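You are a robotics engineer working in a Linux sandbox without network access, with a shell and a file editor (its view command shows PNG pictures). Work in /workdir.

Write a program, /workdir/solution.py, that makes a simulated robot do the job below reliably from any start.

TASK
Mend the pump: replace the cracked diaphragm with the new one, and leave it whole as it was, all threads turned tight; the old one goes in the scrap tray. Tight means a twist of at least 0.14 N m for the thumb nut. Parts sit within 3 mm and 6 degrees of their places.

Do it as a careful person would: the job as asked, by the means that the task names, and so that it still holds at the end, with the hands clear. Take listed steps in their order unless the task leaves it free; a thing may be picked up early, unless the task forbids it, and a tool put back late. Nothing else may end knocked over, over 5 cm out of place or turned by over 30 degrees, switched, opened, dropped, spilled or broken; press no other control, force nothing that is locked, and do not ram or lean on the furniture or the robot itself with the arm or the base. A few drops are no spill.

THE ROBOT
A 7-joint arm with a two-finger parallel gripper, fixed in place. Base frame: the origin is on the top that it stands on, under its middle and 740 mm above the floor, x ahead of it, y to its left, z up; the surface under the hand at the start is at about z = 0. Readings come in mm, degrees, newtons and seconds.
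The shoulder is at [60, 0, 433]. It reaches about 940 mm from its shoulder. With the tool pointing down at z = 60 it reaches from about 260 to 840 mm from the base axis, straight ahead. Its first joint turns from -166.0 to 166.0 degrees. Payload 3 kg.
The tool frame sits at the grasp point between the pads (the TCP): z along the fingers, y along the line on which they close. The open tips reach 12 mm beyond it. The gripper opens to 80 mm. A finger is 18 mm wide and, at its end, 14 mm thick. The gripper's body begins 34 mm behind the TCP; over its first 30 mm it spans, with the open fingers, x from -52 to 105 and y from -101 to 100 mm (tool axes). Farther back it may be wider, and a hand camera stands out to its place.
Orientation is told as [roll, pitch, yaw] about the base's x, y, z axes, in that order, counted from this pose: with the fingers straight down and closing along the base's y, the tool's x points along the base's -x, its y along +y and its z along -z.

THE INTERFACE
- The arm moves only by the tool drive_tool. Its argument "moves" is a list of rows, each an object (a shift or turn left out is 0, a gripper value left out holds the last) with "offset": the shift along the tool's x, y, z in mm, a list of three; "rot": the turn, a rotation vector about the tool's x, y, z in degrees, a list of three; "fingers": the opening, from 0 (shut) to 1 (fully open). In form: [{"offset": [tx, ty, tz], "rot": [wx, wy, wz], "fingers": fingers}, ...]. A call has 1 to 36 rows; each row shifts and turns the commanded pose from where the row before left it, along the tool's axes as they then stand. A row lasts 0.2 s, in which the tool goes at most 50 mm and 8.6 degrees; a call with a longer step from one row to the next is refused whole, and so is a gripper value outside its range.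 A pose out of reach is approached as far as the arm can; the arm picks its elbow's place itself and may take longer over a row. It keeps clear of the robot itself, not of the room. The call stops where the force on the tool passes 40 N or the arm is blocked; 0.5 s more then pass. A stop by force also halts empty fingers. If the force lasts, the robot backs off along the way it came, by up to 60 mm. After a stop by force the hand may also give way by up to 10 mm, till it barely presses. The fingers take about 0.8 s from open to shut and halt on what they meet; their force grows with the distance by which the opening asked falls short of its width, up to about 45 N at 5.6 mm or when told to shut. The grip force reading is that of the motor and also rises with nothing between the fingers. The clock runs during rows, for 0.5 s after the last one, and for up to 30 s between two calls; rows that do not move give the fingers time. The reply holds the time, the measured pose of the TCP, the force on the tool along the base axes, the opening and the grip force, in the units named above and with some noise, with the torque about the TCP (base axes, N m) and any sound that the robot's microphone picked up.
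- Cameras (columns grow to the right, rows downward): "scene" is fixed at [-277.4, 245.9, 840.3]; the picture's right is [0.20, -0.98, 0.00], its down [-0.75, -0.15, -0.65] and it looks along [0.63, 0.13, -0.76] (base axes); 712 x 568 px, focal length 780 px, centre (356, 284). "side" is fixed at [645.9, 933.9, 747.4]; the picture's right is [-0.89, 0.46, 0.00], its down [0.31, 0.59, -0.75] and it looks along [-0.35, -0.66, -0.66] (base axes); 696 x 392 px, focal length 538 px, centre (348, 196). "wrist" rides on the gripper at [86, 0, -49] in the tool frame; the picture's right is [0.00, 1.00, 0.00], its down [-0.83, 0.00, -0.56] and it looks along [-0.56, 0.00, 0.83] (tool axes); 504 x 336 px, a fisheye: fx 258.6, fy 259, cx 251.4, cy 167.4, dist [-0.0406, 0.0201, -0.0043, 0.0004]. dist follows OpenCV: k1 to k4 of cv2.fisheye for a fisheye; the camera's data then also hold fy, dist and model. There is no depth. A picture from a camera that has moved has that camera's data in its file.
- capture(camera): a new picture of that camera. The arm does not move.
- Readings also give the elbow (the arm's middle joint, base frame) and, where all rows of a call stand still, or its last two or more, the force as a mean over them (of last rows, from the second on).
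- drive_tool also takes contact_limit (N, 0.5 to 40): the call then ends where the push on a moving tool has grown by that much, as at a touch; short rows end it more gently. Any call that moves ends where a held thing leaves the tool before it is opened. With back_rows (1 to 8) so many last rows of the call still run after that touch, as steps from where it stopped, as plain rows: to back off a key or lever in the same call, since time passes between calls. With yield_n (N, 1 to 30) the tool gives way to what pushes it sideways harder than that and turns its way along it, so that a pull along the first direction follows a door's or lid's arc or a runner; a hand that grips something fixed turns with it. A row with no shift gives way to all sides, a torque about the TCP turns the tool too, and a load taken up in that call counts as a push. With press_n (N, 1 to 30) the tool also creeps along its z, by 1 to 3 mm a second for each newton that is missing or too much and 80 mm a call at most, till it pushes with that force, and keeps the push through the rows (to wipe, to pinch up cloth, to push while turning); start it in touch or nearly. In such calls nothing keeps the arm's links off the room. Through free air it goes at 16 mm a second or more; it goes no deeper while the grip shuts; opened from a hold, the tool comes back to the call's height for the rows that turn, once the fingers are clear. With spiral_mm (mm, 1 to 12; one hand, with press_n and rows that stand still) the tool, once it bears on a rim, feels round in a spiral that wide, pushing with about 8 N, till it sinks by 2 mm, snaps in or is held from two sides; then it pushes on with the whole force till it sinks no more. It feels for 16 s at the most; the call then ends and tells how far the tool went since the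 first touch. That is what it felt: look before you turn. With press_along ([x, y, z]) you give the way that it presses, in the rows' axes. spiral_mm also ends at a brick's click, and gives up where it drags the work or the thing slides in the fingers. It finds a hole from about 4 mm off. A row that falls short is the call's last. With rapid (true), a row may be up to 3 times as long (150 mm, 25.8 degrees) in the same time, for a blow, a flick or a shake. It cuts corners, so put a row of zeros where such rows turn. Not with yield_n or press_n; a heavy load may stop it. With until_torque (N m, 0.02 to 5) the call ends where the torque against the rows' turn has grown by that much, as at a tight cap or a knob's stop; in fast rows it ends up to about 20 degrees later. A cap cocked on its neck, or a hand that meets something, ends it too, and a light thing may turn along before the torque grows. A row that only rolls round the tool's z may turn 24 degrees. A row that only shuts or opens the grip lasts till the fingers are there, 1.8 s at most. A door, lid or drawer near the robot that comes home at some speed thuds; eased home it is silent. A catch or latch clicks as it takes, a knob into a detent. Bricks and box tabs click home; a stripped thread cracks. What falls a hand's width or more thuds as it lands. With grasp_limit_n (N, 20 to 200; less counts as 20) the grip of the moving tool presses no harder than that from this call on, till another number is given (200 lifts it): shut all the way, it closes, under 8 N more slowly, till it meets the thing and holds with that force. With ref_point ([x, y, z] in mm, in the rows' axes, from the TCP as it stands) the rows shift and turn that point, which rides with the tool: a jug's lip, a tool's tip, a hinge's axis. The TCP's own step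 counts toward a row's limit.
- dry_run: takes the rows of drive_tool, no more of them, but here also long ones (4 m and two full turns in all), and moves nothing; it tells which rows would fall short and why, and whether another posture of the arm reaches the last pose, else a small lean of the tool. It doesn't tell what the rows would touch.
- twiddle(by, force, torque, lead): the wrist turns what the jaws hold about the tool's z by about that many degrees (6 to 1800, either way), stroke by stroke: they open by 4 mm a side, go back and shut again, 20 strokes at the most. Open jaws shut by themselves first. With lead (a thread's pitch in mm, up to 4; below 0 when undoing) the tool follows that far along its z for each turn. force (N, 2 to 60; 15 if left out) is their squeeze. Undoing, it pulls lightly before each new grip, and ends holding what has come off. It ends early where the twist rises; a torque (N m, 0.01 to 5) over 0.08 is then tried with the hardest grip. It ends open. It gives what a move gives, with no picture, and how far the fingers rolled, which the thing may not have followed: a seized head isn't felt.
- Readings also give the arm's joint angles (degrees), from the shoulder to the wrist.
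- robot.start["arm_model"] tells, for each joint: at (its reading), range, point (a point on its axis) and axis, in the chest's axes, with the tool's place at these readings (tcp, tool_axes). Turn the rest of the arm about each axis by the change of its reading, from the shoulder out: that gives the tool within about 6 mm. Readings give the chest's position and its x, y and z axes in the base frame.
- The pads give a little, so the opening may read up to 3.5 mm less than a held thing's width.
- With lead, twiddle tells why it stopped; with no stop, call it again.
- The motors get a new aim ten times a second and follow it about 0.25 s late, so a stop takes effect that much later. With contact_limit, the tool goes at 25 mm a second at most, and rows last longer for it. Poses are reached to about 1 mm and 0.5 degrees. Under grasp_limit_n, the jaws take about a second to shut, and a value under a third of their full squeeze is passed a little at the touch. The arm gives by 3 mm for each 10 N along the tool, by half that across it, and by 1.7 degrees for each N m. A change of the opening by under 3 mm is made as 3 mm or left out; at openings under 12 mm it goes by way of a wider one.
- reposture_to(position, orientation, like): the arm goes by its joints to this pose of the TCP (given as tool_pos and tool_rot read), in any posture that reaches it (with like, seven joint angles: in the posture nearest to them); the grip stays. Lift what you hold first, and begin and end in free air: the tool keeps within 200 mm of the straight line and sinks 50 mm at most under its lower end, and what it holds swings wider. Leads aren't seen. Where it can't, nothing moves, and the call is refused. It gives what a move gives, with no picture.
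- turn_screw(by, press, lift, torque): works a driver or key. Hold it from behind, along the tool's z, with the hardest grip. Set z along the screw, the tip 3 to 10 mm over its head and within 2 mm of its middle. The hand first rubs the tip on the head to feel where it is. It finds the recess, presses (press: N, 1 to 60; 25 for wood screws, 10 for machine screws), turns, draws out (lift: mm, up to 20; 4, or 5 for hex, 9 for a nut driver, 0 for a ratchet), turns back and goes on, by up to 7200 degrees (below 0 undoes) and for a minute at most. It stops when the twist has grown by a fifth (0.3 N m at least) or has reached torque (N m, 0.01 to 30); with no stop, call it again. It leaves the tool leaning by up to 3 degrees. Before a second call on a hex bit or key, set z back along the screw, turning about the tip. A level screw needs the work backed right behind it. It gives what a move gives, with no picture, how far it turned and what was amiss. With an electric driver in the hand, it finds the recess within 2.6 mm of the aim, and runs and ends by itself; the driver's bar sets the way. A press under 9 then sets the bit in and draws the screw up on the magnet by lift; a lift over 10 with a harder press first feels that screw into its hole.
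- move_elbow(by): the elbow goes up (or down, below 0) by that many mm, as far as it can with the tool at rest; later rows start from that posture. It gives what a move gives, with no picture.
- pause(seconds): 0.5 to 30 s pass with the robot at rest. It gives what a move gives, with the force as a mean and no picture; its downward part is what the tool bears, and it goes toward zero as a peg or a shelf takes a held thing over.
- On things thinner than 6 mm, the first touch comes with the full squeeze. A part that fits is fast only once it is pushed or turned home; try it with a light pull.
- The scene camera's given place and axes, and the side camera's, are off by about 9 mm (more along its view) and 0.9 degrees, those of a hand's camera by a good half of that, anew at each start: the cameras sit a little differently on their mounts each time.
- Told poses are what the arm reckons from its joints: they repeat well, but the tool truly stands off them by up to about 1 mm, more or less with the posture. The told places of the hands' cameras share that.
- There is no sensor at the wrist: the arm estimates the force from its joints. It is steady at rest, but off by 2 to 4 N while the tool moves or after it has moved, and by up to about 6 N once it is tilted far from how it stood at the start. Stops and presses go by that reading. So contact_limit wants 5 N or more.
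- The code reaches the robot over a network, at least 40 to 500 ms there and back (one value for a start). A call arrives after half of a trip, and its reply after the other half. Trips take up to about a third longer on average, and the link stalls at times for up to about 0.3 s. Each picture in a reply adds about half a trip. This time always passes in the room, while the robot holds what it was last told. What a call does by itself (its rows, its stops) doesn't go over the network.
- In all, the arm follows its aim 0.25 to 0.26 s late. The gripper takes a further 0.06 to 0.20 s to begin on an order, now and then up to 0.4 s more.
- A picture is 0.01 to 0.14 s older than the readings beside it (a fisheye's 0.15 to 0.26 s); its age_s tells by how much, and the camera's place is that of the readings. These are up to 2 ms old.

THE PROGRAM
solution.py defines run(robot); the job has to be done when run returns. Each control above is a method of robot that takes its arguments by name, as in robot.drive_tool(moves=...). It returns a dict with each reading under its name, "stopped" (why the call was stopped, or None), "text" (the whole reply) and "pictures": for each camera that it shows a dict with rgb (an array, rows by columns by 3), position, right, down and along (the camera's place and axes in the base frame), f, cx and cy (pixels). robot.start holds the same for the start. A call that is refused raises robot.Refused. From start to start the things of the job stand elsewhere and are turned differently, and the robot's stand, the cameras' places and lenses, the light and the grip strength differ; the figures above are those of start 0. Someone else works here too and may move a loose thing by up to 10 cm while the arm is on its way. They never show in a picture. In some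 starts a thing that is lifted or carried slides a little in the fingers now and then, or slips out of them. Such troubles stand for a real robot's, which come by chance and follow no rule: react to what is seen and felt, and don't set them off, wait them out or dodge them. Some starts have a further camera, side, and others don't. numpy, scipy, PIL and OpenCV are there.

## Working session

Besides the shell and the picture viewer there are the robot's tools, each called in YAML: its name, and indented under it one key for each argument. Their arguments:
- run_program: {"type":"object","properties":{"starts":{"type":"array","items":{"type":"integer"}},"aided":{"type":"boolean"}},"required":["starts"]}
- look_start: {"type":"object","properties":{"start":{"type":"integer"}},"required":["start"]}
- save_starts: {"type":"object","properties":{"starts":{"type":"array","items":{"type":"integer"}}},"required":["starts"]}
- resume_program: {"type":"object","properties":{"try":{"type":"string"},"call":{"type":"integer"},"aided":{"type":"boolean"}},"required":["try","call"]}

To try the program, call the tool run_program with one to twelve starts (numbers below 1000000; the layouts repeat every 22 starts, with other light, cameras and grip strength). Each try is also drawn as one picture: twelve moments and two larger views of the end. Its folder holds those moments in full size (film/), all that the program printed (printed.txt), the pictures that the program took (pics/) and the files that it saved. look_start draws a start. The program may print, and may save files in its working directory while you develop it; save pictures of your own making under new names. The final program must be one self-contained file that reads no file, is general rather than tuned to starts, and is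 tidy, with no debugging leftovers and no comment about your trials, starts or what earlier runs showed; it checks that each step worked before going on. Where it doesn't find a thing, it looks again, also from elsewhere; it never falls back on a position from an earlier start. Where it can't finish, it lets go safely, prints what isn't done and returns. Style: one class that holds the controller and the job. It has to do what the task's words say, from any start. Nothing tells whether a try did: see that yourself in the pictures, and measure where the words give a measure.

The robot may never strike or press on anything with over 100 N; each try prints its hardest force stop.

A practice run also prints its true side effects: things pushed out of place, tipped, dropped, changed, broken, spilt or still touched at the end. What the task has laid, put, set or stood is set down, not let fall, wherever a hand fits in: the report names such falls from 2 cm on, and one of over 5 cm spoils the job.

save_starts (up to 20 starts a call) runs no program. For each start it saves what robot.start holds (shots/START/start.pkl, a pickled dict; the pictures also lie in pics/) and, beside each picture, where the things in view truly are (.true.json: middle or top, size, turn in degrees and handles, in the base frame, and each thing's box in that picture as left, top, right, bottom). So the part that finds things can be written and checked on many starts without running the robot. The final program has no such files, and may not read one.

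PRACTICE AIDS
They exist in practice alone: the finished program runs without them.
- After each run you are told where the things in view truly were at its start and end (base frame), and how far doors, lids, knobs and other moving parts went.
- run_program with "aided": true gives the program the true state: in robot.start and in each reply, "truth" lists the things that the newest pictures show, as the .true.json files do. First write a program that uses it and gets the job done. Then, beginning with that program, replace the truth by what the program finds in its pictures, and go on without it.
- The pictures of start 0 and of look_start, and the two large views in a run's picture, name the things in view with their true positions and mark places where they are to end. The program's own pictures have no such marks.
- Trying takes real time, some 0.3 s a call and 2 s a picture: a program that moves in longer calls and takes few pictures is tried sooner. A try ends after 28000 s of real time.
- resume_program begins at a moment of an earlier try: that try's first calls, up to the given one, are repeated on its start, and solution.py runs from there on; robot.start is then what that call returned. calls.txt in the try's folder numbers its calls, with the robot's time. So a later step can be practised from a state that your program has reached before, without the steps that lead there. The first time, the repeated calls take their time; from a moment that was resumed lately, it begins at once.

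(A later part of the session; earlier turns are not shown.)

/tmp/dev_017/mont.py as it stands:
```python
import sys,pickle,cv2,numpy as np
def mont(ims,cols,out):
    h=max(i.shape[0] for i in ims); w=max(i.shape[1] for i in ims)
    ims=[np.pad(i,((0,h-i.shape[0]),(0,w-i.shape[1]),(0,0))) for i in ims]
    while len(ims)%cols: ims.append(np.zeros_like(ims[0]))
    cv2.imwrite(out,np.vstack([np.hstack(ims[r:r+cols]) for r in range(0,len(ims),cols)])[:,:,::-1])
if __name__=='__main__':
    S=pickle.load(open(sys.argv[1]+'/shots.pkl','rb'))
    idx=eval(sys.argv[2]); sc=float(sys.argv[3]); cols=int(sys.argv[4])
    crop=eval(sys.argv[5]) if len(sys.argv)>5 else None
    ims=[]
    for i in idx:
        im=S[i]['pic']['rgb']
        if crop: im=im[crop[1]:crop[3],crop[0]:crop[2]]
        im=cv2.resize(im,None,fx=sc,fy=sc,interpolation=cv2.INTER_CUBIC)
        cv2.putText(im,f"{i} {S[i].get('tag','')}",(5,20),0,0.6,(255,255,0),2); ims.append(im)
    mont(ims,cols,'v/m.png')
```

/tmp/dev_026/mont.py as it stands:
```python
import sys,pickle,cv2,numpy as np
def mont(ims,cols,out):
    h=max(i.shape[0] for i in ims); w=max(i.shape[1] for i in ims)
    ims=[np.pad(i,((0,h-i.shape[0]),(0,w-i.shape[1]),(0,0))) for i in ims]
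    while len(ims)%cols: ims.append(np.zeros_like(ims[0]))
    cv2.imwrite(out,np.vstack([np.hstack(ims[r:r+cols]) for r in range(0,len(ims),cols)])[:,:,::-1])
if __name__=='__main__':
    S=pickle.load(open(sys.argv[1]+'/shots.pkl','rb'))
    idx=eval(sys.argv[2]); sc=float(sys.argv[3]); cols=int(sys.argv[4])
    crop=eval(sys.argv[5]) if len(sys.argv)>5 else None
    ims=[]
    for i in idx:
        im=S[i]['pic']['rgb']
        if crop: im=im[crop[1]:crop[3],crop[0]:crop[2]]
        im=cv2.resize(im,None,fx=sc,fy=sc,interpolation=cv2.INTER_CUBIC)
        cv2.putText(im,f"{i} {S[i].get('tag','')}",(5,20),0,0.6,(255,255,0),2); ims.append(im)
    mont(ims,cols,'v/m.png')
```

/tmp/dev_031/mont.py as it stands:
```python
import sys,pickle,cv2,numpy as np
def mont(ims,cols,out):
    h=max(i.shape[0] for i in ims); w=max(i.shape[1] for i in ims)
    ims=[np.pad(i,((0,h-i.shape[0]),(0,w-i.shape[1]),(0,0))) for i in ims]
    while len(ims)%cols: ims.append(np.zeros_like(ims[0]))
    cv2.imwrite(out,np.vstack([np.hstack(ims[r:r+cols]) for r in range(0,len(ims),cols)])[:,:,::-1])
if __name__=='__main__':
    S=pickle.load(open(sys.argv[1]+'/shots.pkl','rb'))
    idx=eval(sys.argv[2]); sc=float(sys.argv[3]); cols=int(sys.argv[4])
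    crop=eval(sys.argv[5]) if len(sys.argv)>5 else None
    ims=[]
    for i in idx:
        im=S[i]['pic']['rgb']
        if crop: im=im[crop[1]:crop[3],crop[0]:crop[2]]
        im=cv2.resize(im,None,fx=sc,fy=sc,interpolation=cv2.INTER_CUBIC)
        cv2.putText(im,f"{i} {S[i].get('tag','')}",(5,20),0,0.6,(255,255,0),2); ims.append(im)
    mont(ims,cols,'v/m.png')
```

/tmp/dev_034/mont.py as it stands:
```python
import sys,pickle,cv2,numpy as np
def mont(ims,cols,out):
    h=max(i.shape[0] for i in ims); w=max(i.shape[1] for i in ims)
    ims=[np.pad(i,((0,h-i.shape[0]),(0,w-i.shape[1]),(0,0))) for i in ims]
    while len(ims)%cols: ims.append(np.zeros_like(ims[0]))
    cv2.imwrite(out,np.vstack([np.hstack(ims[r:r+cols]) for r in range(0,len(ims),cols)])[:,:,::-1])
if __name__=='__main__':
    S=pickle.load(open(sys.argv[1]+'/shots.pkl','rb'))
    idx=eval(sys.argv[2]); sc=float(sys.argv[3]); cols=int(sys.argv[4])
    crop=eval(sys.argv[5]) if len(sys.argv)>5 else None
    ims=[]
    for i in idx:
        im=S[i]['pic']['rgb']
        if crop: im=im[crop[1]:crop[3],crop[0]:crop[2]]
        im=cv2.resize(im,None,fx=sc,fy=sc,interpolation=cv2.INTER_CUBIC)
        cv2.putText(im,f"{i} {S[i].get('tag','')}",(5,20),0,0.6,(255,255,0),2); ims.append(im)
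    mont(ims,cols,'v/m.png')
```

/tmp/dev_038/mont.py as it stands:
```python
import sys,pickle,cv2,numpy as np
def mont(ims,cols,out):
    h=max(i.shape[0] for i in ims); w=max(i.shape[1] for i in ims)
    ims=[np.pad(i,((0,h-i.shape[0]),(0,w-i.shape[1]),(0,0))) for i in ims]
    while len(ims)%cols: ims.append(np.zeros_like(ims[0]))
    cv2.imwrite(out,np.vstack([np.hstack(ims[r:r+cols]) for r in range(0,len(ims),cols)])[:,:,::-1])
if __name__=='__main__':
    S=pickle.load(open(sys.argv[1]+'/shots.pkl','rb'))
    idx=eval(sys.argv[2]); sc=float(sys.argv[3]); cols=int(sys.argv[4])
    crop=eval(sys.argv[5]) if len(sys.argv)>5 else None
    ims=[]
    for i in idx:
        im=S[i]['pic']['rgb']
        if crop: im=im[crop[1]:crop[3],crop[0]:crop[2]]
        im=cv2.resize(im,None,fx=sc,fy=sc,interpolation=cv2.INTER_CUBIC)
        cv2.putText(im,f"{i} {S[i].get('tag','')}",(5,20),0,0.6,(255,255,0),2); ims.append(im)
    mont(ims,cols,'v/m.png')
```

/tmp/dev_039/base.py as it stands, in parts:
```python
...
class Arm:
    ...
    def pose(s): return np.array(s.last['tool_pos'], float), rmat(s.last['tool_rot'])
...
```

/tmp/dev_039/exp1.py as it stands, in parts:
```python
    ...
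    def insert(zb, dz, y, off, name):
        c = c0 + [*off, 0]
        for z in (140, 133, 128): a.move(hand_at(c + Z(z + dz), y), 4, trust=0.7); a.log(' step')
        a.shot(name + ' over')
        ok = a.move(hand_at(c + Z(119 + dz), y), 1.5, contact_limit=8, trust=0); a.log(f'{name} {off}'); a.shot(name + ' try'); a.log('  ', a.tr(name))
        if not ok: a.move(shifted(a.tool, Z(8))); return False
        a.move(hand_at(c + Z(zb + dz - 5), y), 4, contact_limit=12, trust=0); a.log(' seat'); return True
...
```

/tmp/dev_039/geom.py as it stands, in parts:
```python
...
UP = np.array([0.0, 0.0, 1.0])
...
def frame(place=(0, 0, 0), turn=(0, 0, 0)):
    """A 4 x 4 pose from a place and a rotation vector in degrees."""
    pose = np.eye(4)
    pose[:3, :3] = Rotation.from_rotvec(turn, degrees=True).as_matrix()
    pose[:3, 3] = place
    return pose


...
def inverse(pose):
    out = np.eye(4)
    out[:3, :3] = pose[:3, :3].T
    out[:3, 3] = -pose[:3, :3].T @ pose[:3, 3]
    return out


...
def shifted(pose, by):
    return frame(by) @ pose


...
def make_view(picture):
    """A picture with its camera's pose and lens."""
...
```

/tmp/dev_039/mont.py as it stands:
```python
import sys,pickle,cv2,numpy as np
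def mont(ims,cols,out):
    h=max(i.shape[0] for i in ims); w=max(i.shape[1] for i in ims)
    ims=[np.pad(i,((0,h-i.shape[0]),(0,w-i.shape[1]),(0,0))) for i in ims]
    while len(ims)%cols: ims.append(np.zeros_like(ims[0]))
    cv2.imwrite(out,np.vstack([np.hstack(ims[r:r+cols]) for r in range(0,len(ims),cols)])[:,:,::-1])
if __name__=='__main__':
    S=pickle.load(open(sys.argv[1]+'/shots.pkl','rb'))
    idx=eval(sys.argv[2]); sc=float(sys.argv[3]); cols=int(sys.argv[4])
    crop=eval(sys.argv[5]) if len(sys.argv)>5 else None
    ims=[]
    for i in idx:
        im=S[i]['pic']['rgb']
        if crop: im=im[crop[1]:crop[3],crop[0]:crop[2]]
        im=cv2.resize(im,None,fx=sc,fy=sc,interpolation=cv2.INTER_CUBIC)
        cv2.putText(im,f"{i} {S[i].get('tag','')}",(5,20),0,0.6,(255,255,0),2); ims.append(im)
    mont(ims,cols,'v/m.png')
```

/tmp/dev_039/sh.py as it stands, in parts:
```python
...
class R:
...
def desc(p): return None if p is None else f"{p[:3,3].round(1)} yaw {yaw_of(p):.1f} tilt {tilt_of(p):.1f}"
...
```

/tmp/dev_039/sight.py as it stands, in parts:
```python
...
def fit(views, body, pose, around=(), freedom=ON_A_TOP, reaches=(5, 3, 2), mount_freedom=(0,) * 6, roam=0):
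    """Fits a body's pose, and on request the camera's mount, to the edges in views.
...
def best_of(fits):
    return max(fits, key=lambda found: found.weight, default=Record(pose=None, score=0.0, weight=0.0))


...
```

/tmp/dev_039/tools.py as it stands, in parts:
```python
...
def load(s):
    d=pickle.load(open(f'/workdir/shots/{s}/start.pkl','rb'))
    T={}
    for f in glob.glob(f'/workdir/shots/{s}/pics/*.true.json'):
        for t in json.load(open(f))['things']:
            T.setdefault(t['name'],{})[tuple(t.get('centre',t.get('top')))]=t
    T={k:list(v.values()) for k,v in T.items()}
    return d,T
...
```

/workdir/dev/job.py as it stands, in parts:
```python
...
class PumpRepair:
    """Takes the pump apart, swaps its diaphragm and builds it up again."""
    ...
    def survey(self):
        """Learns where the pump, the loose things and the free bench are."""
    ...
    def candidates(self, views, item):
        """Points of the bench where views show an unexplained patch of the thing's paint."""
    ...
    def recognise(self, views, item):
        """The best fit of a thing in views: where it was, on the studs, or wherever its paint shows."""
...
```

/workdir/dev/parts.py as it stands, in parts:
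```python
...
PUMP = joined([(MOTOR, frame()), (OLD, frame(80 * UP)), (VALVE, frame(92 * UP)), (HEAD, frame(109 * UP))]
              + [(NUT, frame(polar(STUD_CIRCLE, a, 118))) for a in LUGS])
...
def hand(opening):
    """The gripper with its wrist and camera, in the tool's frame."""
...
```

```bash
cd /workdir; cat dev/sight.py; ls runs/040_start231 runs/040_start231/pics | tail -30; tail -30 runs/040_start231/calls.txt | cut -c1-160
```

```text
# ---------------------------------------------------------------- finding solids in pictures

# How far a fit is likely to shift and turn a pose, along and about the base's axes.
ON_A_TOP = (30, 30, 0, 0, 0, 30)
LOOSE = (10, 10, 4, 6, 6, 10)
ADRIFT = (15, 15, 15, 20, 20, 20)
STAND_REACH, NO_LIMIT = 290.0, 1000.0


def blobs(view, paint, known=()):
    """The middle pixel and the width in pixels of each patch of a paint that known bodies do not account for."""
    colour = cv2.GaussianBlur(view.colour, (0, 0), 0.8)
    if paint == 'black':
        mask = (colour[..., 0] < -0.23) & (np.abs(colour[..., 1:]).max(2) < 0.12)
    elif paint == 'white':
        bright = np.clip(128 + 250 * colour[..., 0], 0, 255).astype(np.uint8)
        mask = (bright > cv2.medianBlur(bright, 121) + 19.0) & (np.abs(colour[..., 1:]).max(2) < 0.12)
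    else:
        hue, wanted = colour[..., 1:], np.array(COLOURS[paint][1:])
        strength = np.linalg.norm(hue, axis=2)
        mask = (strength > 0.6 * np.linalg.norm(wanted)) & (hue @ unit(wanted) > 0.975 * strength)
        mask &= (strength < 1.35 * np.linalg.norm(wanted)) & (colour[..., 0] > -0.6)
        if paint == 'brass':
            mask &= hue @ unit(wanted) > hue @ unit(np.array(COLOURS['yellow'][1:]))
    if known and mask.any():
        scene, explained = joined([*known, *view.hand]), np.zeros_like(mask)
        rays = sight_lines(view, np.argwhere(mask)[:, ::-1])
        far, piece, _ = cast(scene, view.pose[:3, 3], rays)
        hit = np.array(PAINTS)[scene.paint[piece]]
        printed = (hit == 'paper') & (view.pose[2, 3] + far * rays[:, 2] > 35)
        explained[mask] = (piece >= 0) & ((hit == paint) | (hit == 'hand') | printed)
        mask &= ~ndimage.binary_dilation(explained, iterations=3)
    mask = cv2.morphologyEx(mask.astype(np.uint8), cv2.MORPH_CLOSE, np.ones((3, 3), np.uint8))
    _, _, stats, middles = cv2.connectedComponentsWithStats(mask)
    areas = stats[1:, cv2.CC_STAT_AREA]
    return [(middle, 2 * math.sqrt(area / math.pi)) for middle, area in zip(middles[1:], areas) if area >= 12]


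def sized(view, place, pixels, across):
    """Tells whether a width in pixels is, at a place, within a range of mm."""
    return across[0] < pixels * np.linalg.norm(place - view.pose[:3, 3]) / view.focal[0] < across[1]


def patches(view, paint, z, across, known=()):
    """Where patches of a paint and of a size lie, if they are at a height."""
    places = [(on_plane(view, pixel, z), width) for pixel, width in blobs(view, paint, known)]
    return [place for place, width in places if sized(view, place, width, across)]


def crossings(views, paint, across, known):
    """The points where two views' lines of sight to patches of a paint and of a size meet."""
    eyes, found = [view.pose[:3, 3] for view in views], []
    for pair in itertools.product(*(blobs(view, paint, known) for view in views)):
        a, b = (sight_lines(view, pixel) for view, (pixel, _) in zip(views, pair))
        far = np.linalg.lstsq(np.stack([a, -b], 1), eyes[1] - eyes[0], rcond=None)[0]
        p, q = eyes[0] + far[0] * a, eyes[1] + far[1] * b
        if (math.dist(p, q) < across[1] / 4 and -10 < p[2] < 175
                and all(sized(view, p, width, (0.7 * across[0], across[1])) for view, (_, width) in zip(views, pair))):
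            found.append((p + q) / 2)
    return found


def best_shift(view, edges, reach):
    """The shift in pixels that lays the edges best on the picture, and how well."""
    if len(edges.pixel) < 12:
        return np.zeros(2), 0.0
    if not hasattr(view, 'slope'):
        view.slope = np.stack(np.gradient(cv2.GaussianBlur(view.colour, (0, 0), 1.6), axis=(1, 0)), 2)
    few = slice(None, None, len(edges.pixel) // 160 + 1)
    steps = np.arange(-reach, reach + 1, 2)
    shifts = np.stack(np.meshgrid(steps, steps), -1).reshape(-1, 2)
    at = np.clip(np.rint(edges.pixel[few]).astype(int)[:, None] + shifts, 0, np.array(view.colour.shape[1::-1]) - 1)
    wanted = edges.change[few] / (edges.change[few] ** 2).sum(1, keepdims=True)
    match = np.einsum('nsjk,nj,nk->ns', view.slope[at[..., 1], at[..., 0]], edges.normal[few], wanted, optimize=True)
    score = np.clip(match / 0.12, -0.5, 1).mean(0)
    return shifts[score.argmax()], score.max()


def halfway(view, pixels, normals):
    """Moves pixels on blurred edges along their normals to where the light is halfway between that of both sides."""
    steps = np.arange(-2, 2.1, 0.5)
    light = sample(view.light, pixels[:, None] + steps[:, None] * normals[:, None])
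    gain = light - light[:, :1]
    share = np.einsum('nsk,nk->ns', gain, gain[:, -1]) / np.maximum((gain[:, -1:] ** 2).sum(2), 1e-6)
    off = 2.25 - 0.5 * np.clip(share, -0.2, 1.2).sum(1)
    return pixels + np.clip(off, -1.5, 1.5)[:, None] * normals


def trace(view, edges, reach, shift=(0, 0)):
    """For each edge: the pixel along its normal where the picture shows its change of colour, and how clearly."""
    steps = np.arange(-reach - 3, reach + 3.1, 0.5)
    colours = sample(view.colour, (edges.pixel + shift)[:, None] + steps[:, None] * edges.normal[:, None])
    signal = np.einsum('nsk,nk->ns', colours, edges.change / (edges.change ** 2).sum(1, keepdims=True))
    rise = 6.0 * ndimage.gaussian_filter1d(signal, 1.6, axis=1, order=1, mode='nearest')
    peak = 6 + (np.sqrt(np.maximum(rise, 0)) * (1 - 0.3 * (steps / reach) ** 2))[:, 6:-6].argmax(1)
    before, at, after = (rise[np.arange(len(peak)), peak + k] for k in (-1, 0, 1))
    fine = np.clip(0.5 * (before - after) / np.minimum(before - 2 * at + after, -1e-6), -1, 1)
    pixels = edges.pixel + shift + (steps[peak] + 0.5 * fine)[:, None] * edges.normal
    return halfway(view, pixels, edges.normal), np.clip(2.5 * at - 0.25, 0, 1)


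def fit(views, body, pose, around=(), freedom=ON_A_TOP, reaches=(5, 3, 2), mount_freedom=(0,) * 6, roam=0):
    """Fits a body's pose, and on request the camera's mount, to the edges in views.

    The freedoms are the likely shifts and turns in mm and degrees. The score is the share of edges that are borne out;
    the weight also counts how many they are.
    """
    sigma = np.array([*freedom, *mount_freedom], float)
    free = np.flatnonzero(sigma)

    def unpack(values):
        x = np.zeros(12)
        x[free] = values
        moved = frame(turn=x[3:6]) @ pose
        moved[:3, 3] = pose[:3, 3] + x[:3]
        return moved, frame(x[6:9], x[9:])

    def gaps(values):
        moved, mount = unpack(values)
        return np.concatenate([((to_pixels(view, apply(inverse(view.pose @ mount) @ moved, edges.point)) - target)
                                * edges.normal).sum(1) for view, edges, target, _ in traces])

    values, score = np.zeros(len(free)), 0.0
    for reach in reaches:
        moved, mount = unpack(values)
        traces = []
        for view in views:
            edges = visible_edges(Record(**{**vars(view), 'pose': view.pose @ mount}), body, moved, around)
            shift = best_shift(view, edges, roam)[0] if roam else (0, 0)
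            traces.append((view, edges, *trace(view, edges, reach, shift)))
        clear, roam = np.concatenate([t[3] for t in traces]), 0
        if len(clear) < 15:
            return Record(pose=moved, mount=mount, score=0.0, weight=0.0)
        values = least_squares(lambda v: np.concatenate([clear * gaps(v), v / sigma[free]]), values, loss='cauchy',
                               f_scale=0.25 * reach, x_scale=sigma[free], max_nfev=12).x
        score = float(np.mean(clear * (np.abs(gaps(values)) < 1.5)))
    moved, mount = unpack(values)
    return Record(pose=moved, mount=mount, score=score, weight=max(0.0, score - 0.4) * len(clear))


def best_of(fits):
    return max(fits, key=lambda found: found.weight, default=Record(pose=None, score=0.0, weight=0.0))


def search(views, body, guesses, around=(), roam=14, freedom=ON_A_TOP):
    """The best fit of a body in one or two views, starting from rough guesses of its pose."""
    ranked = []
    for pose in guesses:
        merit, moves, place = 0.0, [], pose[:3, 3]
        for view in views:
            edges = visible_edges(view, body, pose, around)
            shift, score = best_shift(view, edges, roam)
            merit += score * len(edges.pixel) ** 0.4
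            if score > 0:
                moves.append(on_plane(view, project(view, place) + shift, place[2]) - place)
        if merit > 0.5:
            ranked.append((merit, shifted(pose, np.mean(moves, 0))))
    ranked.sort(key=lambda entry: -entry[0])
    return best_of(fit(views, body, pose, around, freedom, roam=6 * (len(views) - 1))
                   for _, pose in ranked[:4 * len(views)])


def pump_in(view):
    """The best fit of the whole pump in a view, found by its triangle of brass nuts."""
    guesses, side = [], STUD_CIRCLE * math.sqrt(3)
    for a, b in itertools.permutations(patches(view, 'brass', 139, (14, 48)), 2):
        if abs(np.linalg.norm(b - a) - side) < 12:
            middle = (a + b) / 2 + polar(STUD_CIRCLE / 2, bearing(b - a) + 90, -139)
            guesses += [level(middle, bearing(b - a) + turn) for turn in (0, 120, 240)]
    return search([view], PUMP, guesses, roam=8)


def bench_colours(view, points, around):
    """The colours at points of the bench, and which of the points the view shows."""
    eye = view.pose[:3, 3]
    flat = points.reshape(-1, 3)
    pixels = project(view, flat)
    shown = np.all((pixels > 2) & (pixels < 2 * view.centre - 2), axis=1)
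    shown &= np.linalg.norm((pixels - view.centre) / view.focal, axis=1) < 1.0
    shown[shown] = cast(joined([*around, *view.hand]), eye, unit(flat[shown] - eye))[1] < 0
    return sample(view.colour, pixels).reshape(points.shape), shown.reshape(points.shape[:-1])


def free_bench(views, centre, around):
    """For each degree round a centre: how far plain bench goes, and how far off something tall and unknown stands."""
    cell, extent = 4.0, 440.0
    steps = np.arange(-extent, extent + 1, cell)
    points = centre + np.stack([*np.meshgrid(steps, steps), np.zeros((len(steps),) * 2)], -1)
    seen, plain, coloured = (np.zeros(points.shape[:2], bool) for _ in range(3))
    for view in views:
        colour, shown = bench_colours(view, points, around)
        shown = ndimage.binary_erosion(shown, iterations=3)
        rough = np.linalg.norm(np.gradient(cv2.GaussianBlur(colour, (0, 0), 0.8), axis=(0, 1)), axis=(0, 3)) > 0.017
        hue = np.abs(colour[..., 1:]).max(2)
        seen |= shown
        plain |= shown & ~rough & (colour[..., 0] > -0.26) & (hue < 0.12)
        coloured |= shown & (hue > 0.14)
    for body, pose in around:
        shadow = 50 if body is TRAY else 28
        near = np.linalg.norm(points - pose[:3, 3] * [1, 1, 0], axis=2) < 150
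        seen[near] &= distances(joined([(body, pose)]), points[near] + UP) > shadow
    radii = np.arange(92.0, extent, cell / 2)
    rays = np.array([polar(1, a)[:2] for a in range(360)])[:, None] * radii[:, None]
    column, row = np.rint((rays + extent) / cell).astype(int).transpose(2, 0, 1)
    barred = (seen & ~plain)[row, column]
    first, each = np.where(barred.any(1), barred.argmax(1), len(radii) - 1), np.arange(360)
    low = ndimage.binary_dilation(coloured, iterations=5)[row, column][each, first] | ~barred.any(1)
    low |= np.linalg.norm(centre[:2] + rays[each, first], axis=1) < STAND_REACH
    limits = radii[first], np.where(low, NO_LIMIT, radii[first])
    return [ndimage.median_filter(limit, 9, mode='wrap') for limit in limits]


def margin(limits, centre, points):
    """How far within such limits round a centre each point lies."""
    x, y = np.moveaxis(points[..., :2] - centre[:2], -1, 0)
    return limits[np.rint(np.degrees(np.arctan2(y, x))).astype(int) % 360] - np.hypot(x, y)


def outline(limits, centre):
    """The points of the bench at such limits round a centre."""
    return centre + np.array([polar(limit, angle) for angle, limit in enumerate(limits)])


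def leaflet_in(views, pump, ground, around):
    """The best fit of the leaflet in views, starting from the line at which the free bench ends behind the pump."""
    x, y, _ = apply(inverse(pump), outline(ground, pump[:3, 3])).T
    behind = np.abs(x) < 0.6 * y
    slope, gap = siegelslopes(y[behind], x[behind])
    guesses = [pump @ level((middle, gap + slope * middle + back, 0), bearing((1, slope)) + turn)
               for middle, back, turn in itertools.product(range(-200, 201, 20), (2, 18), (-4, 0, 4))]

    def merit(pose):
        outlines = [(view, visible_edges(view, LEAFLET, pose, around)) for view in views]
        return sum(best_shift(view, edges, 6)[1] * len(edges.pixel) ** 0.4 for view, edges in outlines)

    return best_of(fit(views, LEAFLET, pose, around, reaches=(10, 6, 3, 2)) for pose in sorted(guesses, key=merit)[-4:])


def resting_poses(item, place):
    """The ways in which a thing may lie on the bench with its middle over a place."""
    return [rested(item.body, level(place, yaw) @ frame(turn=(tip, 0, 0)) @ frame(-item.height / 2 * UP), 0)
            for tip in item.lies for yaw in (range(0, 360, 20) if tip % 180 else np.arange(0, item.repeat, 10))]


def any_poses(item, middle):
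    """The ways in which a part may have lodged with its middle at a point."""
    turns = [(tip, 0, 0) for tip in item.lies if tip % 180 == 0]
    turns += [polar(tip, way) for tip in item.lodges for way in range(0, 360, 45)]
    return [frame(middle, turn) @ level(-item.height / 2 * UP, spin)
            for turn in turns for spin in np.arange(0, item.repeat, 24)]


def lodged(views, item, around):
    """Fits, in two views, of a part that lies on or against other things."""
    others = joined(around)
    for middle in crossings(views, item.paint, item.across, around)[:4]:
        if distances(others, middle[None])[0] < item.elbow_room:
            found = search(views, item.body, any_poses(item, middle), around, roam=10, freedom=ADRIFT)
            if found.score > 0 and distances(others, apply(found.pose, skeleton(item.body))).min() < 4:
                found.weight *= 0.8
                yield found


def squared(item, pose):
    """A found pose, freed of a slight tilt and counted in the way round that is nearest to the thing's last."""
    if tilt_of(pose) < 4:
        pose = level(pose[:3, 3], yaw_of(pose))
    if item.pose is None:
        return pose
    return pose @ frame(turn=item.repeat * round(wrap(yaw_of(item.pose) - yaw_of(pose)) / item.repeat) * UP)


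def face_up(item):
    """The thing's pose, or if it lies upside down the frame that has its z out of the other face."""
    return item.pose if tilt_of(item.pose) < 90 else item.pose @ frame(item.height * UP, (0, 180, 0))


def correction(item, pose, seen):
    """The shift and the turn about the vertical that bring a thing's pose to where it is seen."""
    if item.body is not NUT:
        spin = wrap(yaw_of(seen) - yaw_of(pose))
    else:
        spin = wrap(bearing(seen[:3, 2]) - bearing(pose[:3, 2])) if 30 < tilt_of(pose) < 150 else 0.0
    before, after = (apply(p, (NUT_HEAD if item.body is NUT else item.height / 2) * UP) for p in (pose, seen))
    if abs(after[2] - before[2]) < 1.5:
        after[2] = before[2]
    return level(after, spin) @ frame(-before)


334_wrist.json
334_wrist.png
340_wrist.json
340_wrist.png
365_wrist.json
365_wrist.png
369_wrist.json
369_wrist.png
377_wrist.json
377_wrist.png
379_wrist.json
379_wrist.png
381_wrist.json
381_wrist.png
383_wrist.json
383_wrist.png
385_wrist.json
385_wrist.png
387_wrist.json
387_wrist.png
390_wrist.json
390_wrist.png
392_wrist.json
392_wrist.png
394_wrist.json
394_wrist.png
396_wrist.json
396_wrist.png
398_wrist.json
398_wrist.png
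325 647.3 s drive_tool
326 648.6 s drive_tool
327 650.2 s drive_tool
328 651.3 s drive_tool
329 652.4 s drive_tool
330 652.6 s capture
331 654.4 s drive_tool
332 654.6 s capture
333 657.3 s drive_tool
334 657.5 s capture
335 659.3 s drive_tool
336 659.5 s capture
337 662.7 s drive_tool
338 662.8 s capture
339 664.6 s drive_tool
340 664.8 s capture
341 668.2 s drive_tool
342 668.4 s capture
343 670.4 s drive_tool
344 670.6 s capture
345 672.6 s drive_tool
346 672.8 s capture
347 678.2 s drive_tool
348 678.4 s capture
349 680.2 s drive_tool
350 680.4 s capture
351 687.0 s drive_tool
352 688.3 s reposture_to
353 692.8 s drive_tool
354 693.9 s drive_tool
```

```bash
cd /workdir; grep -h "recognise=.*thumb" runs/0[23]*/log.txt | awk '{for(i=1;i<=NF;i++) if($i ~ /^[01]\.[0-9][0-9]/){print substr($i,1,3)}}' | sort | uniq -c; grep -H "recognise=.*thumb" runs/03*/log.txt | grep -E " 0\.[5-7]" | sed 's/runs\///; s/log.txt//; s/  */ /g' | head -40; cat /tmp/t70.py
```

```text
      2 0.0
      1 0.6
     39 0.8
     64 0.9
      7 1.0
import sys,time,glob; sys.path.insert(0,'/workdir/dev')
from sh import *
runs={}
for r in sorted(glob.glob('/workdir/runs/0[23][2678]_start*/shots.pkl')):
    n=r.split('/')[-2]
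    if n[:3] in ('026','032','037','038','027'): runs[int(n.split('start')[1])%22]=n
ims=[]; allrim=[]
for lay,run in sorted(runs.items()):
    import os
    c=f'/tmp/surv_{run}.pkl'
    j=job(run,8)
    V=[view(run,i) for i in range(3)]
    for v in V: v.pose=v.pose@j.mount
    for t in j.things: t.pose=None
    j.ground=j.walls=None; j.held=None; j.valve.body=VALVE
    if os.path.exists(c):
        poses,j.ground,j.walls=pickle.load(open(c,'rb'))
        for t,p in zip(j.things,poses): t.pose=p
    else:
        j.find_pump=lambda:V; j.survey(); pickle.dump(([t.pose for t in j.things],j.ground,j.walls),open(c,'wb'))
    g=np.arange(-400,400,2.); X,Y=np.meshgrid(g,-g); P=j.pump; W=apply(P,np.stack([X,Y,0*X],-1))
    im=np.max([sample(v.rgb,project(v,W)) for v in V],0).copy(); px=lambda p:tuple(int(u) for u in apply(inverse(P),p)[:2]*[.5,-.5]+200)
    for a in range(360): cv2.circle(im,px(P[:3,3]+polar(j.ground[a],a)),1,(255,0,0) if j.walls[a]<999 else (0,255,0),-1)
    cv2.circle(im,px(SHOULDER),155,(0,0,255),1)
    for part in (j.head, j.valve):
        j.taken_spots += [(spot, part.elbow_room) for spot in j.free_spots(part)[:1]]
    out=[]
    for p in j.nuts+[j.head,j.valve]:
        if p is j.head: j.taken_spots.clear()
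        s=next(iter(j.free_spots(p)),None)
        if s is None: print('NOSPOT',end=' '); continue
        p.pose=level(s,0); cv2.circle(im,px(s),6 if p.body is NUT else 23,(255,255,0),2)
        out.append(apply(inverse(P),s)[:2].round().astype(int).tolist())
        if p.body is NUT: allrim.append(out[-1][1]+230)
    print(lay,run,out)
    cv2.putText(im,f'{lay}',(5,20),0,.7,(255,0,0),2); ims.append(im[100:350])
print('nut to front edge',np.percentile(allrim,[0,10,25,50,75]))
mont(ims,5,'/workdir/v/m.png')
```

```bash
cd /workdir; ls runs/040_start231; ls runs/040_start231/pics | grep png | tr '\n' ' '; cat runs/040_start231/printed.txt; cat dev/sh.py; cat runs/040_start231/pics/350_wrist.json | head -c 900; tail -5 runs/040_start231/calls.txt
```

```text
calls.txt
film
film.png
pics
printed.txt
solution.py
000_scene.png 000_side.png 000_wrist.png 002_wrist.png 005_wrist.png 007_wrist.png 010_wrist.png 012_wrist.png 015_wrist.png 046_wrist.png 050_wrist.png 052_wrist.png 060_wrist.png 086_wrist.png 089_wrist.png 092_wrist.png 099_wrist.png 123_wrist.png 129_wrist.png 131_wrist.png 133_wrist.png 136_wrist.png 140_wrist.png 145_wrist.png 150_wrist.png 152_wrist.png 159_wrist.png 162_wrist.png 164_wrist.png 168_wrist.png 173_wrist.png 176_wrist.png 179_wrist.png 186_wrist.png 188_wrist.png 192_wrist.png 198_wrist.png 201_wrist.png 203_wrist.png 210_wrist.png 213_wrist.png 217_wrist.png 223_wrist.png 224_wrist.png 228_wrist.png 235_wrist.png 237_wrist.png 239_wrist.png 246_wrist.png 251_wrist.png 253_wrist.png 263_wrist.png 265_wrist.png 267_wrist.png 269_wrist.png 273_wrist.png 278_wrist.png 281_wrist.png 290_wrist.png 292_wrist.png 294_wrist.png 296_wrist.png 298_wrist.png 301_wrist.png 303_wrist.png 307_wrist.png 312_wrist.png 314_wrist.png 324_wrist.png 326_wrist.png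 328_wrist.png 330_wrist.png 334_wrist.png 340_wrist.png 365_wrist.png 369_wrist.png 377_wrist.png 379_wrist.png 381_wrist.png 383_wrist.png 385_wrist.png 387_wrist.png 390_wrist.png 392_wrist.png 394_wrist.png 396_wrist.png 398_wrist.png The thumb nut slipped from the fingers.
The thumb nut slipped from the fingers.
Stopped: the thumb nut lies where the hand cannot take it. Not done: turn the thumb nuts tight.
"""offline access to dbg shots: view(run,i), job(run,i)"""
import sys,pickle,cv2,numpy as np
sys.path.insert(0,'/workdir'); sys.path.insert(0,'/workdir/dev')
import solution as S
from solution import *
from mont import mont
from tools import load
np.set_printoptions(precision=2,suppress=True,linewidth=160)
_c={}
def shots(run):
    if run not in _c: _c[run]=pickle.load(open(f'/workdir/runs/{run}/shots.pkl','rb'))
    return _c[run]
def view(run,i):
    s=shots(run)[i]; p=dict(s['pic']); p['rgb']=cv2.imdecode(p['png'],1); v=make_view(p); v.rgb=p['rgb']
    v.pose=v.pose@s['mount']; v.hand=[(hand(s['w']),s['tool'])]; v.s=s; return v
class R:
    Refused=KeyError
    def dry_run(s,moves): return dict(text='ok')
def job(run,i):
    s=shots(run)[i]; r=R(); r.start=load(0)[0]; j=S.PumpRepair(r); j.pump=s['pump']; j.mount=s['mount']; j.tool=j.aim=s['tool']; j.width=s['w']
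    for t,p in zip(j.things if 'names' in s else [t for t in j.things if t is not j.ring],s['poses']): t.pose=p
    if s.get('bare'): j.valve.body=BARE_VALVE
    j.held=None if s['held'] is None else j.things[s['held']]; j.grip=s['grip']; j.look=lambda:view(run,i)
    j.ground,j.walls=s.get('limits') or (np.full(360,400.),np.full(360,1e3)); return j
def desc(p): return None if p is None else f"{p[:3,3].round(1)} yaw {yaw_of(p):.1f} tilt {tilt_of(p):.1f}"
def show(v,body,pose,around=(),sc=4,margin=12):
    im=cv2.resize((255*(v.rgb/255.)**.7).astype(np.uint8),None,fx=sc,fy=sc,interpolation=cv2.INTER_CUBIC)
    e=visible_edges(v,body,pose,around); f=lambda u:(int(round((u[0]+.5)*sc-.5)),int(round((u[1]+.5)*sc-.5)))
    if not len(e.pixel): return im[:10,:10]
    t,c=trace(v,e,3)
    for u,w,k in zip(e.pixel,t,c):
        if k>.3: cv2.circle(im,f(w),1,(255,0,0),-1)
        cv2.circle(im,f(u),1,(0,255,0) if k>.3 else (0,200,255),-1)
    a=np.maximum(e.pixel.min(0)-margin,0).astype(int)*sc; b=(e.pixel.max(0)+margin).astype(int)*sc
    return im[a[1]:b[1],a[0]:b[0]].copy()
if __name__=='__main__':
    run=sys.argv[1]; sc=float(sys.argv[3]); crop=eval(sys.argv[5]) if len(sys.argv)>5 else None; ims=[]
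    for i in eval(sys.argv[2]):
        v=view(run,i); im=v.rgb if not crop else v.rgb[crop[1]:crop[3],crop[0]:crop[2]]
        im=cv2.resize(im,None,fx=sc,fy=sc,interpolation=cv2.INTER_CUBIC); cv2.putText(im,f"{i} {v.s['tag']}",(5,20),0,0.6,(255,255,0),2); ims.append(im)
    mont(ims,int(sys.argv[4]),'/workdir/v/m.png')
350 680.4 s capture
351 687.0 s drive_tool
352 688.3 s reposture_to
353 692.8 s drive_tool
354 693.9 s drive_toolcat: runs/040_start231/pics/350_wrist.json: No such file or directory
```

```bash
cd /workdir; python3 - <<'E'
import cv2,glob,sys
sys.path.insert(0,'dev')
from mont import mont
fs=sorted(glob.glob('runs/040_start231/pics/*_wrist.png'))[-16:]
ims=[]
for f in fs:
    im=cv2.imread(f)[...,::-1].copy(); cv2.putText(im,f.split('/')[-1][:3],(5,20),0,.7,(255,0,0),2); ims.append(im)
mont(ims,4,'v/m.png')
E
cat runs/040_start231/pics/398_wrist.json | head -c 700
```

```text
{"position": [355.4, 5.7, 240.4], "right": [-0.9917, -0.1285, -0.0029], "down": [-0.108, 0.8201, 0.562], "along": [-0.0698, 0.5577, -0.8271], "f": 258.6, "cx": 251.4, "cy": 167.4, "fy": 259.0, "dist": [-0.0406, 0.0201, -0.0043, 0.0004], "model": "fisheye", "age_s": 0.19}
```

View /workdir/v/m.png

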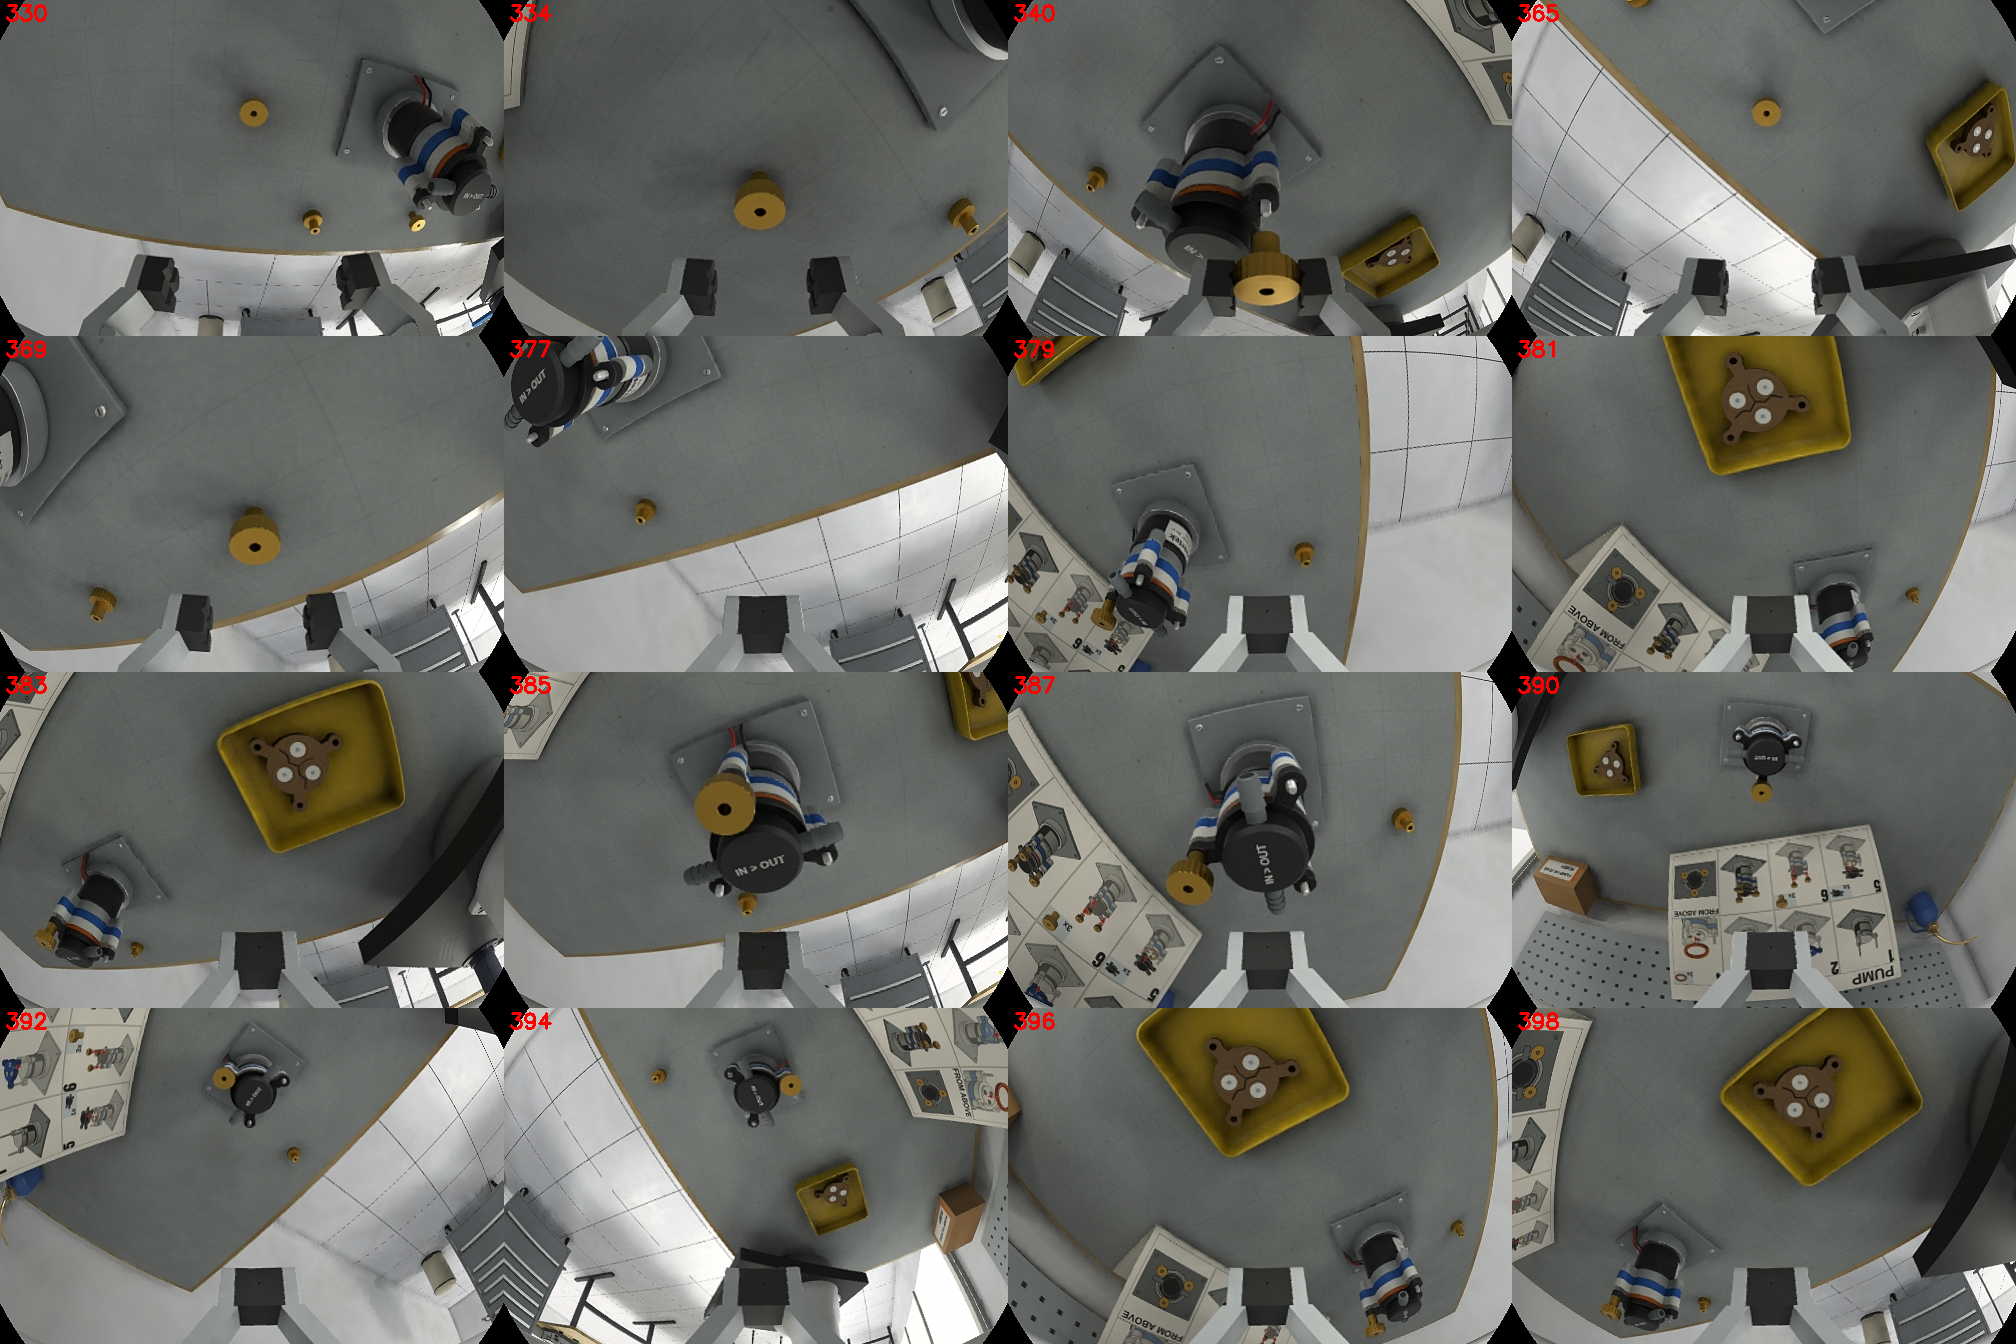

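```bash
cd /workdir; cat > /tmp/t80.py <<'E'
import sys,json; sys.path.insert(0,'/workdir/dev')
from sh import *
R0='/workdir/runs/040_start231/pics/'
cam=np.eye(4); cam[:3,:3]=np.array([[0,1,0],[-.83,0,-.56],[-.56,0,.83]]).T; u,_,vt=np.linalg.svd(cam[:3,:3]); cam[:3,:3]=u@vt; cam[:3,3]=(86,0,-49)
def V(n,w=80,mount=np.eye(4)):
    p=json.load(open(R0+f'{n:03d}_wrist.json')); p['rgb']=cv2.imread(R0+f'{n:03d}_wrist.png')[...,::-1].copy(); v=make_view(p); v.rgb=p['rgb']
    v.hand=[(hand(w),v.pose@inverse(cam))]; v.pose=v.pose@mount; return v
r=R(); r.start=load(0)[0]; j=S.PumpRepair(r)
high=[V(n) for n in (2,5,7)]; near=[V(n) for n in (10,12,15)]
rough=best_of(map(pump_in,high))
f=max((fit(high+near,PUMP,rough.pose@frame(turn=t*UP),reaches=(8,5,3,2),roam=16,mount_freedom=(6,6,10,1,1,1)) for t in (0,120,240)),key=lambda f:f.score)
j.pump,j.mount=f.pose,f.mount
for v in high: v.pose=v.pose@j.mount
j.find_pump=lambda:high; j.survey()
print(desc(j.pump),desc(j.tray.pose))
j.new.pose=shifted(j.pump,80*UP); j.old.pose=None
for pair in ((381,383),(396,398)):
    vs=[V(n,0,j.mount) for n in pair]
    j.old.pose=None; fo=j.recognise(vs,j.old); print('old',fo.score,desc(fo.pose)); j.old.pose=fo.pose
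    j.nuts[1].pose=None; j.nuts[2].pose=None
    print(j.candidates(vs,j.nuts[1]))
    fn=j.recognise(vs,j.nuts[1]); print('nut',fn.score,fn.weight,desc(fn.pose))
vs=[V(n,0,j.mount) for n in (390,392,394)]
print(j.candidates(vs,j.nuts[1]))
E
python3 /tmp/t80.py; grep -H "recognise=.*thumb" runs/0[23]*/log.txt | grep -E " 0\.[5-7][0-9]\(" | sed 's/runs\///; s/log.txt//; s/  */ /g'
```

```text
[470.1 307.    0. ] yaw -134.9 tilt 0.0 [290.5  57.2   0. ] yaw 47.7 tilt 0.0
old 0.9220351046650103 [313.2  67.    0. ] yaw 30.2 tilt 0.0
[array([316.34,  69.05,   0.  ]), array([411.7 , 454.79,   0.  ]), array([333.45,  72.9 ,   0.  ])]
027_start54/:183 recognise= #11#12 thumb 0.65(480.4,374.4,0.0 y-191.3 t0.0) Traceback (most recent call last):
  File "/tmp/t80.py", line 22, in <module>
    fn=j.recognise(vs,j.nuts[1]); print('nut',fn.score,fn.weight,desc(fn.pose))
  File "/workdir/solution.py", line 1001, in recognise
    fits.append(search(views, item.body, self.stud_poses(item), around, roam=4, freedom=LOOSE))
                                         ~~~~~~~~~~~~~~~^^^^^^
  File "/workdir/solution.py", line 988, in stud_poses
    return [pose for pose in poses if not self.taken(part, pose)]
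                                          ~~~~~~~~~~^^^^^^^^^^^^
  File "/workdir/solution.py", line 980, in taken
    return pose is not None and item.body is NUT and any(
                                                     ~~~^
        math.dist(apply(nut.pose, NUT_HEAD * UP), apply(pose, NUT_HEAD * UP)) < 15
        ^^^^^^^^^^^^^^^^^^^^^^^^^^^^^^^^^^^^^^^^^^^^^^^^^^^^^^^^^^^^^^^^^^^^^^^^^^
        for nut in self.nuts if nut is not item)
        ^^^^^^^^^^^^^^^^^^^^^^^^^^^^^^^^^^^^^^^^
  File "/workdir/solution.py", line 981, in <genexpr>
    math.dist(apply(nut.pose, NUT_HEAD * UP), apply(pose, NUT_HEAD * UP)) < 15
              ~~~~~^^^^^^^^^^^^^^^^^^^^^^^^^
  File "/workdir/solution.py", line 70, in apply
    return np.asarray(points, float) @ pose[:3, :3].T + pose[:3, 3]
                                       ~~~~^^^^^^^^
TypeError: 'NoneType' object is not subscriptable
```

```bash
cd /workdir; sed -i 's/j.nuts\[1\].pose=None; j.nuts\[2\].pose=None/j.nuts[1].pose=level((600,600,0),0); j.nuts[2].pose=level((700,700,0),0)/' /tmp/t80.py; python3 /tmp/t80.py; grep -n "183 recog" -B6 -A10 runs/027_start54/log.txt | cut -c1-140
```

```text
[470.1 307.    0. ] yaw -134.9 tilt 0.0 [290.5  57.2   0. ] yaw 47.7 tilt 0.0
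old 0.9220351046650103 [313.2  67.    0. ] yaw 30.2 tilt 0.0
[array([316.34,  69.05,   0.  ]), array([411.7 , 454.79,   0.  ]), array([333.45,  72.9 ,   0.  ])]
nut 0.7694410947518608 29.555287580148864 [414.2 461.6  26.1] yaw -178.9 tilt 180.0
old 0.8720556858343684 [313.2  67.    0. ] yaw 30.4 tilt 0.0
[array([315.27,  68.82,   0.  ]), array([411.14, 457.13,   0.  ])]
nut 0.7082614494865135 24.352654509434565 [414.  463.8  26.1] yaw -179.5 tilt 180.0
[array([312.7 ,  80.62,   0.  ]), array([415.7 , 459.26,   0.  ])]
```

```bash
cd /workdir; sed -i 's/j.nuts\[2\].pose=level((700,700,0),0)/j.nuts[2].pose=frame((414,461,26),(180,0,0))/' /tmp/t80.py; python3 /tmp/t80.py; sed -n '/def cast/,/^def visible/p' dev/solid.py | head -5; grep -n "COLOURS" -A6 dev/solid.py | head -20
```

```text
[470.1 307.    0. ] yaw -134.9 tilt 0.0 [290.5  57.2   0. ] yaw 47.7 tilt 0.0
old 0.9220351046650103 [313.2  67.    0. ] yaw 30.2 tilt 0.0
[array([316.34,  69.05,   0.  ]), array([333.45,  72.9 ,   0.  ])]
nut 0.4437321953908136 3.4548434358742726 [314.5  66.5   5.3] yaw 88.6 tilt 68.0
old 0.8720556858343684 [313.2  67.    0. ] yaw 30.4 tilt 0.0
[array([315.27,  68.82,   0.  ])]
nut 0.0 0.0 None
[array([312.7 ,  80.62,   0.  ])]
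def cast(body, eye, rays):
    """For each ray: the distance to the body, the piece that is hit (-1 for none) and whether on an end face."""
    axes = body.pose[:, :3, :3].astype(np.float32)
    start = np.einsum('mj,mjk->km', eye - body.pose[:, :3, 3], axes).astype(np.float32)
    step = [rays.astype(np.float32) @ axes[:, :, k].T + np.float32(1e-7) for k in range(3)]
5:COLOURS = {'bench': (-0.02, 0, 0), 'grey': (-0.08, 0, 0), 'slate': (-0.17, 0, 0), 'black': (-0.4, 0, 0),
6-           'hole': (-0.55, 0, 0), 'white': (0.11, 0.03, 0.03), 'brown': (-0.2, 0.27, 0.25), 'brass': (-0.1, 0.3, 0.55),
7-           'yellow': (-0.1, 0.29, 0.8), 'orange': (-0.1, 0.86, 0.45), 'blue': (-0.2, -0.35, -0.63),
8-           'paper': (0.09, 0.05, 0.07), 'hand': (0, 0, 0)}
9:PAINTS = tuple(COLOURS)
10:PALETTE = np.array(list(COLOURS.values()))
11-
12-
13-def rod(paint, place, radius, length, turn=(0, 0, 0)):
14-    return paint, frame(place, turn), (radius, radius, length), True
15-
16-
```

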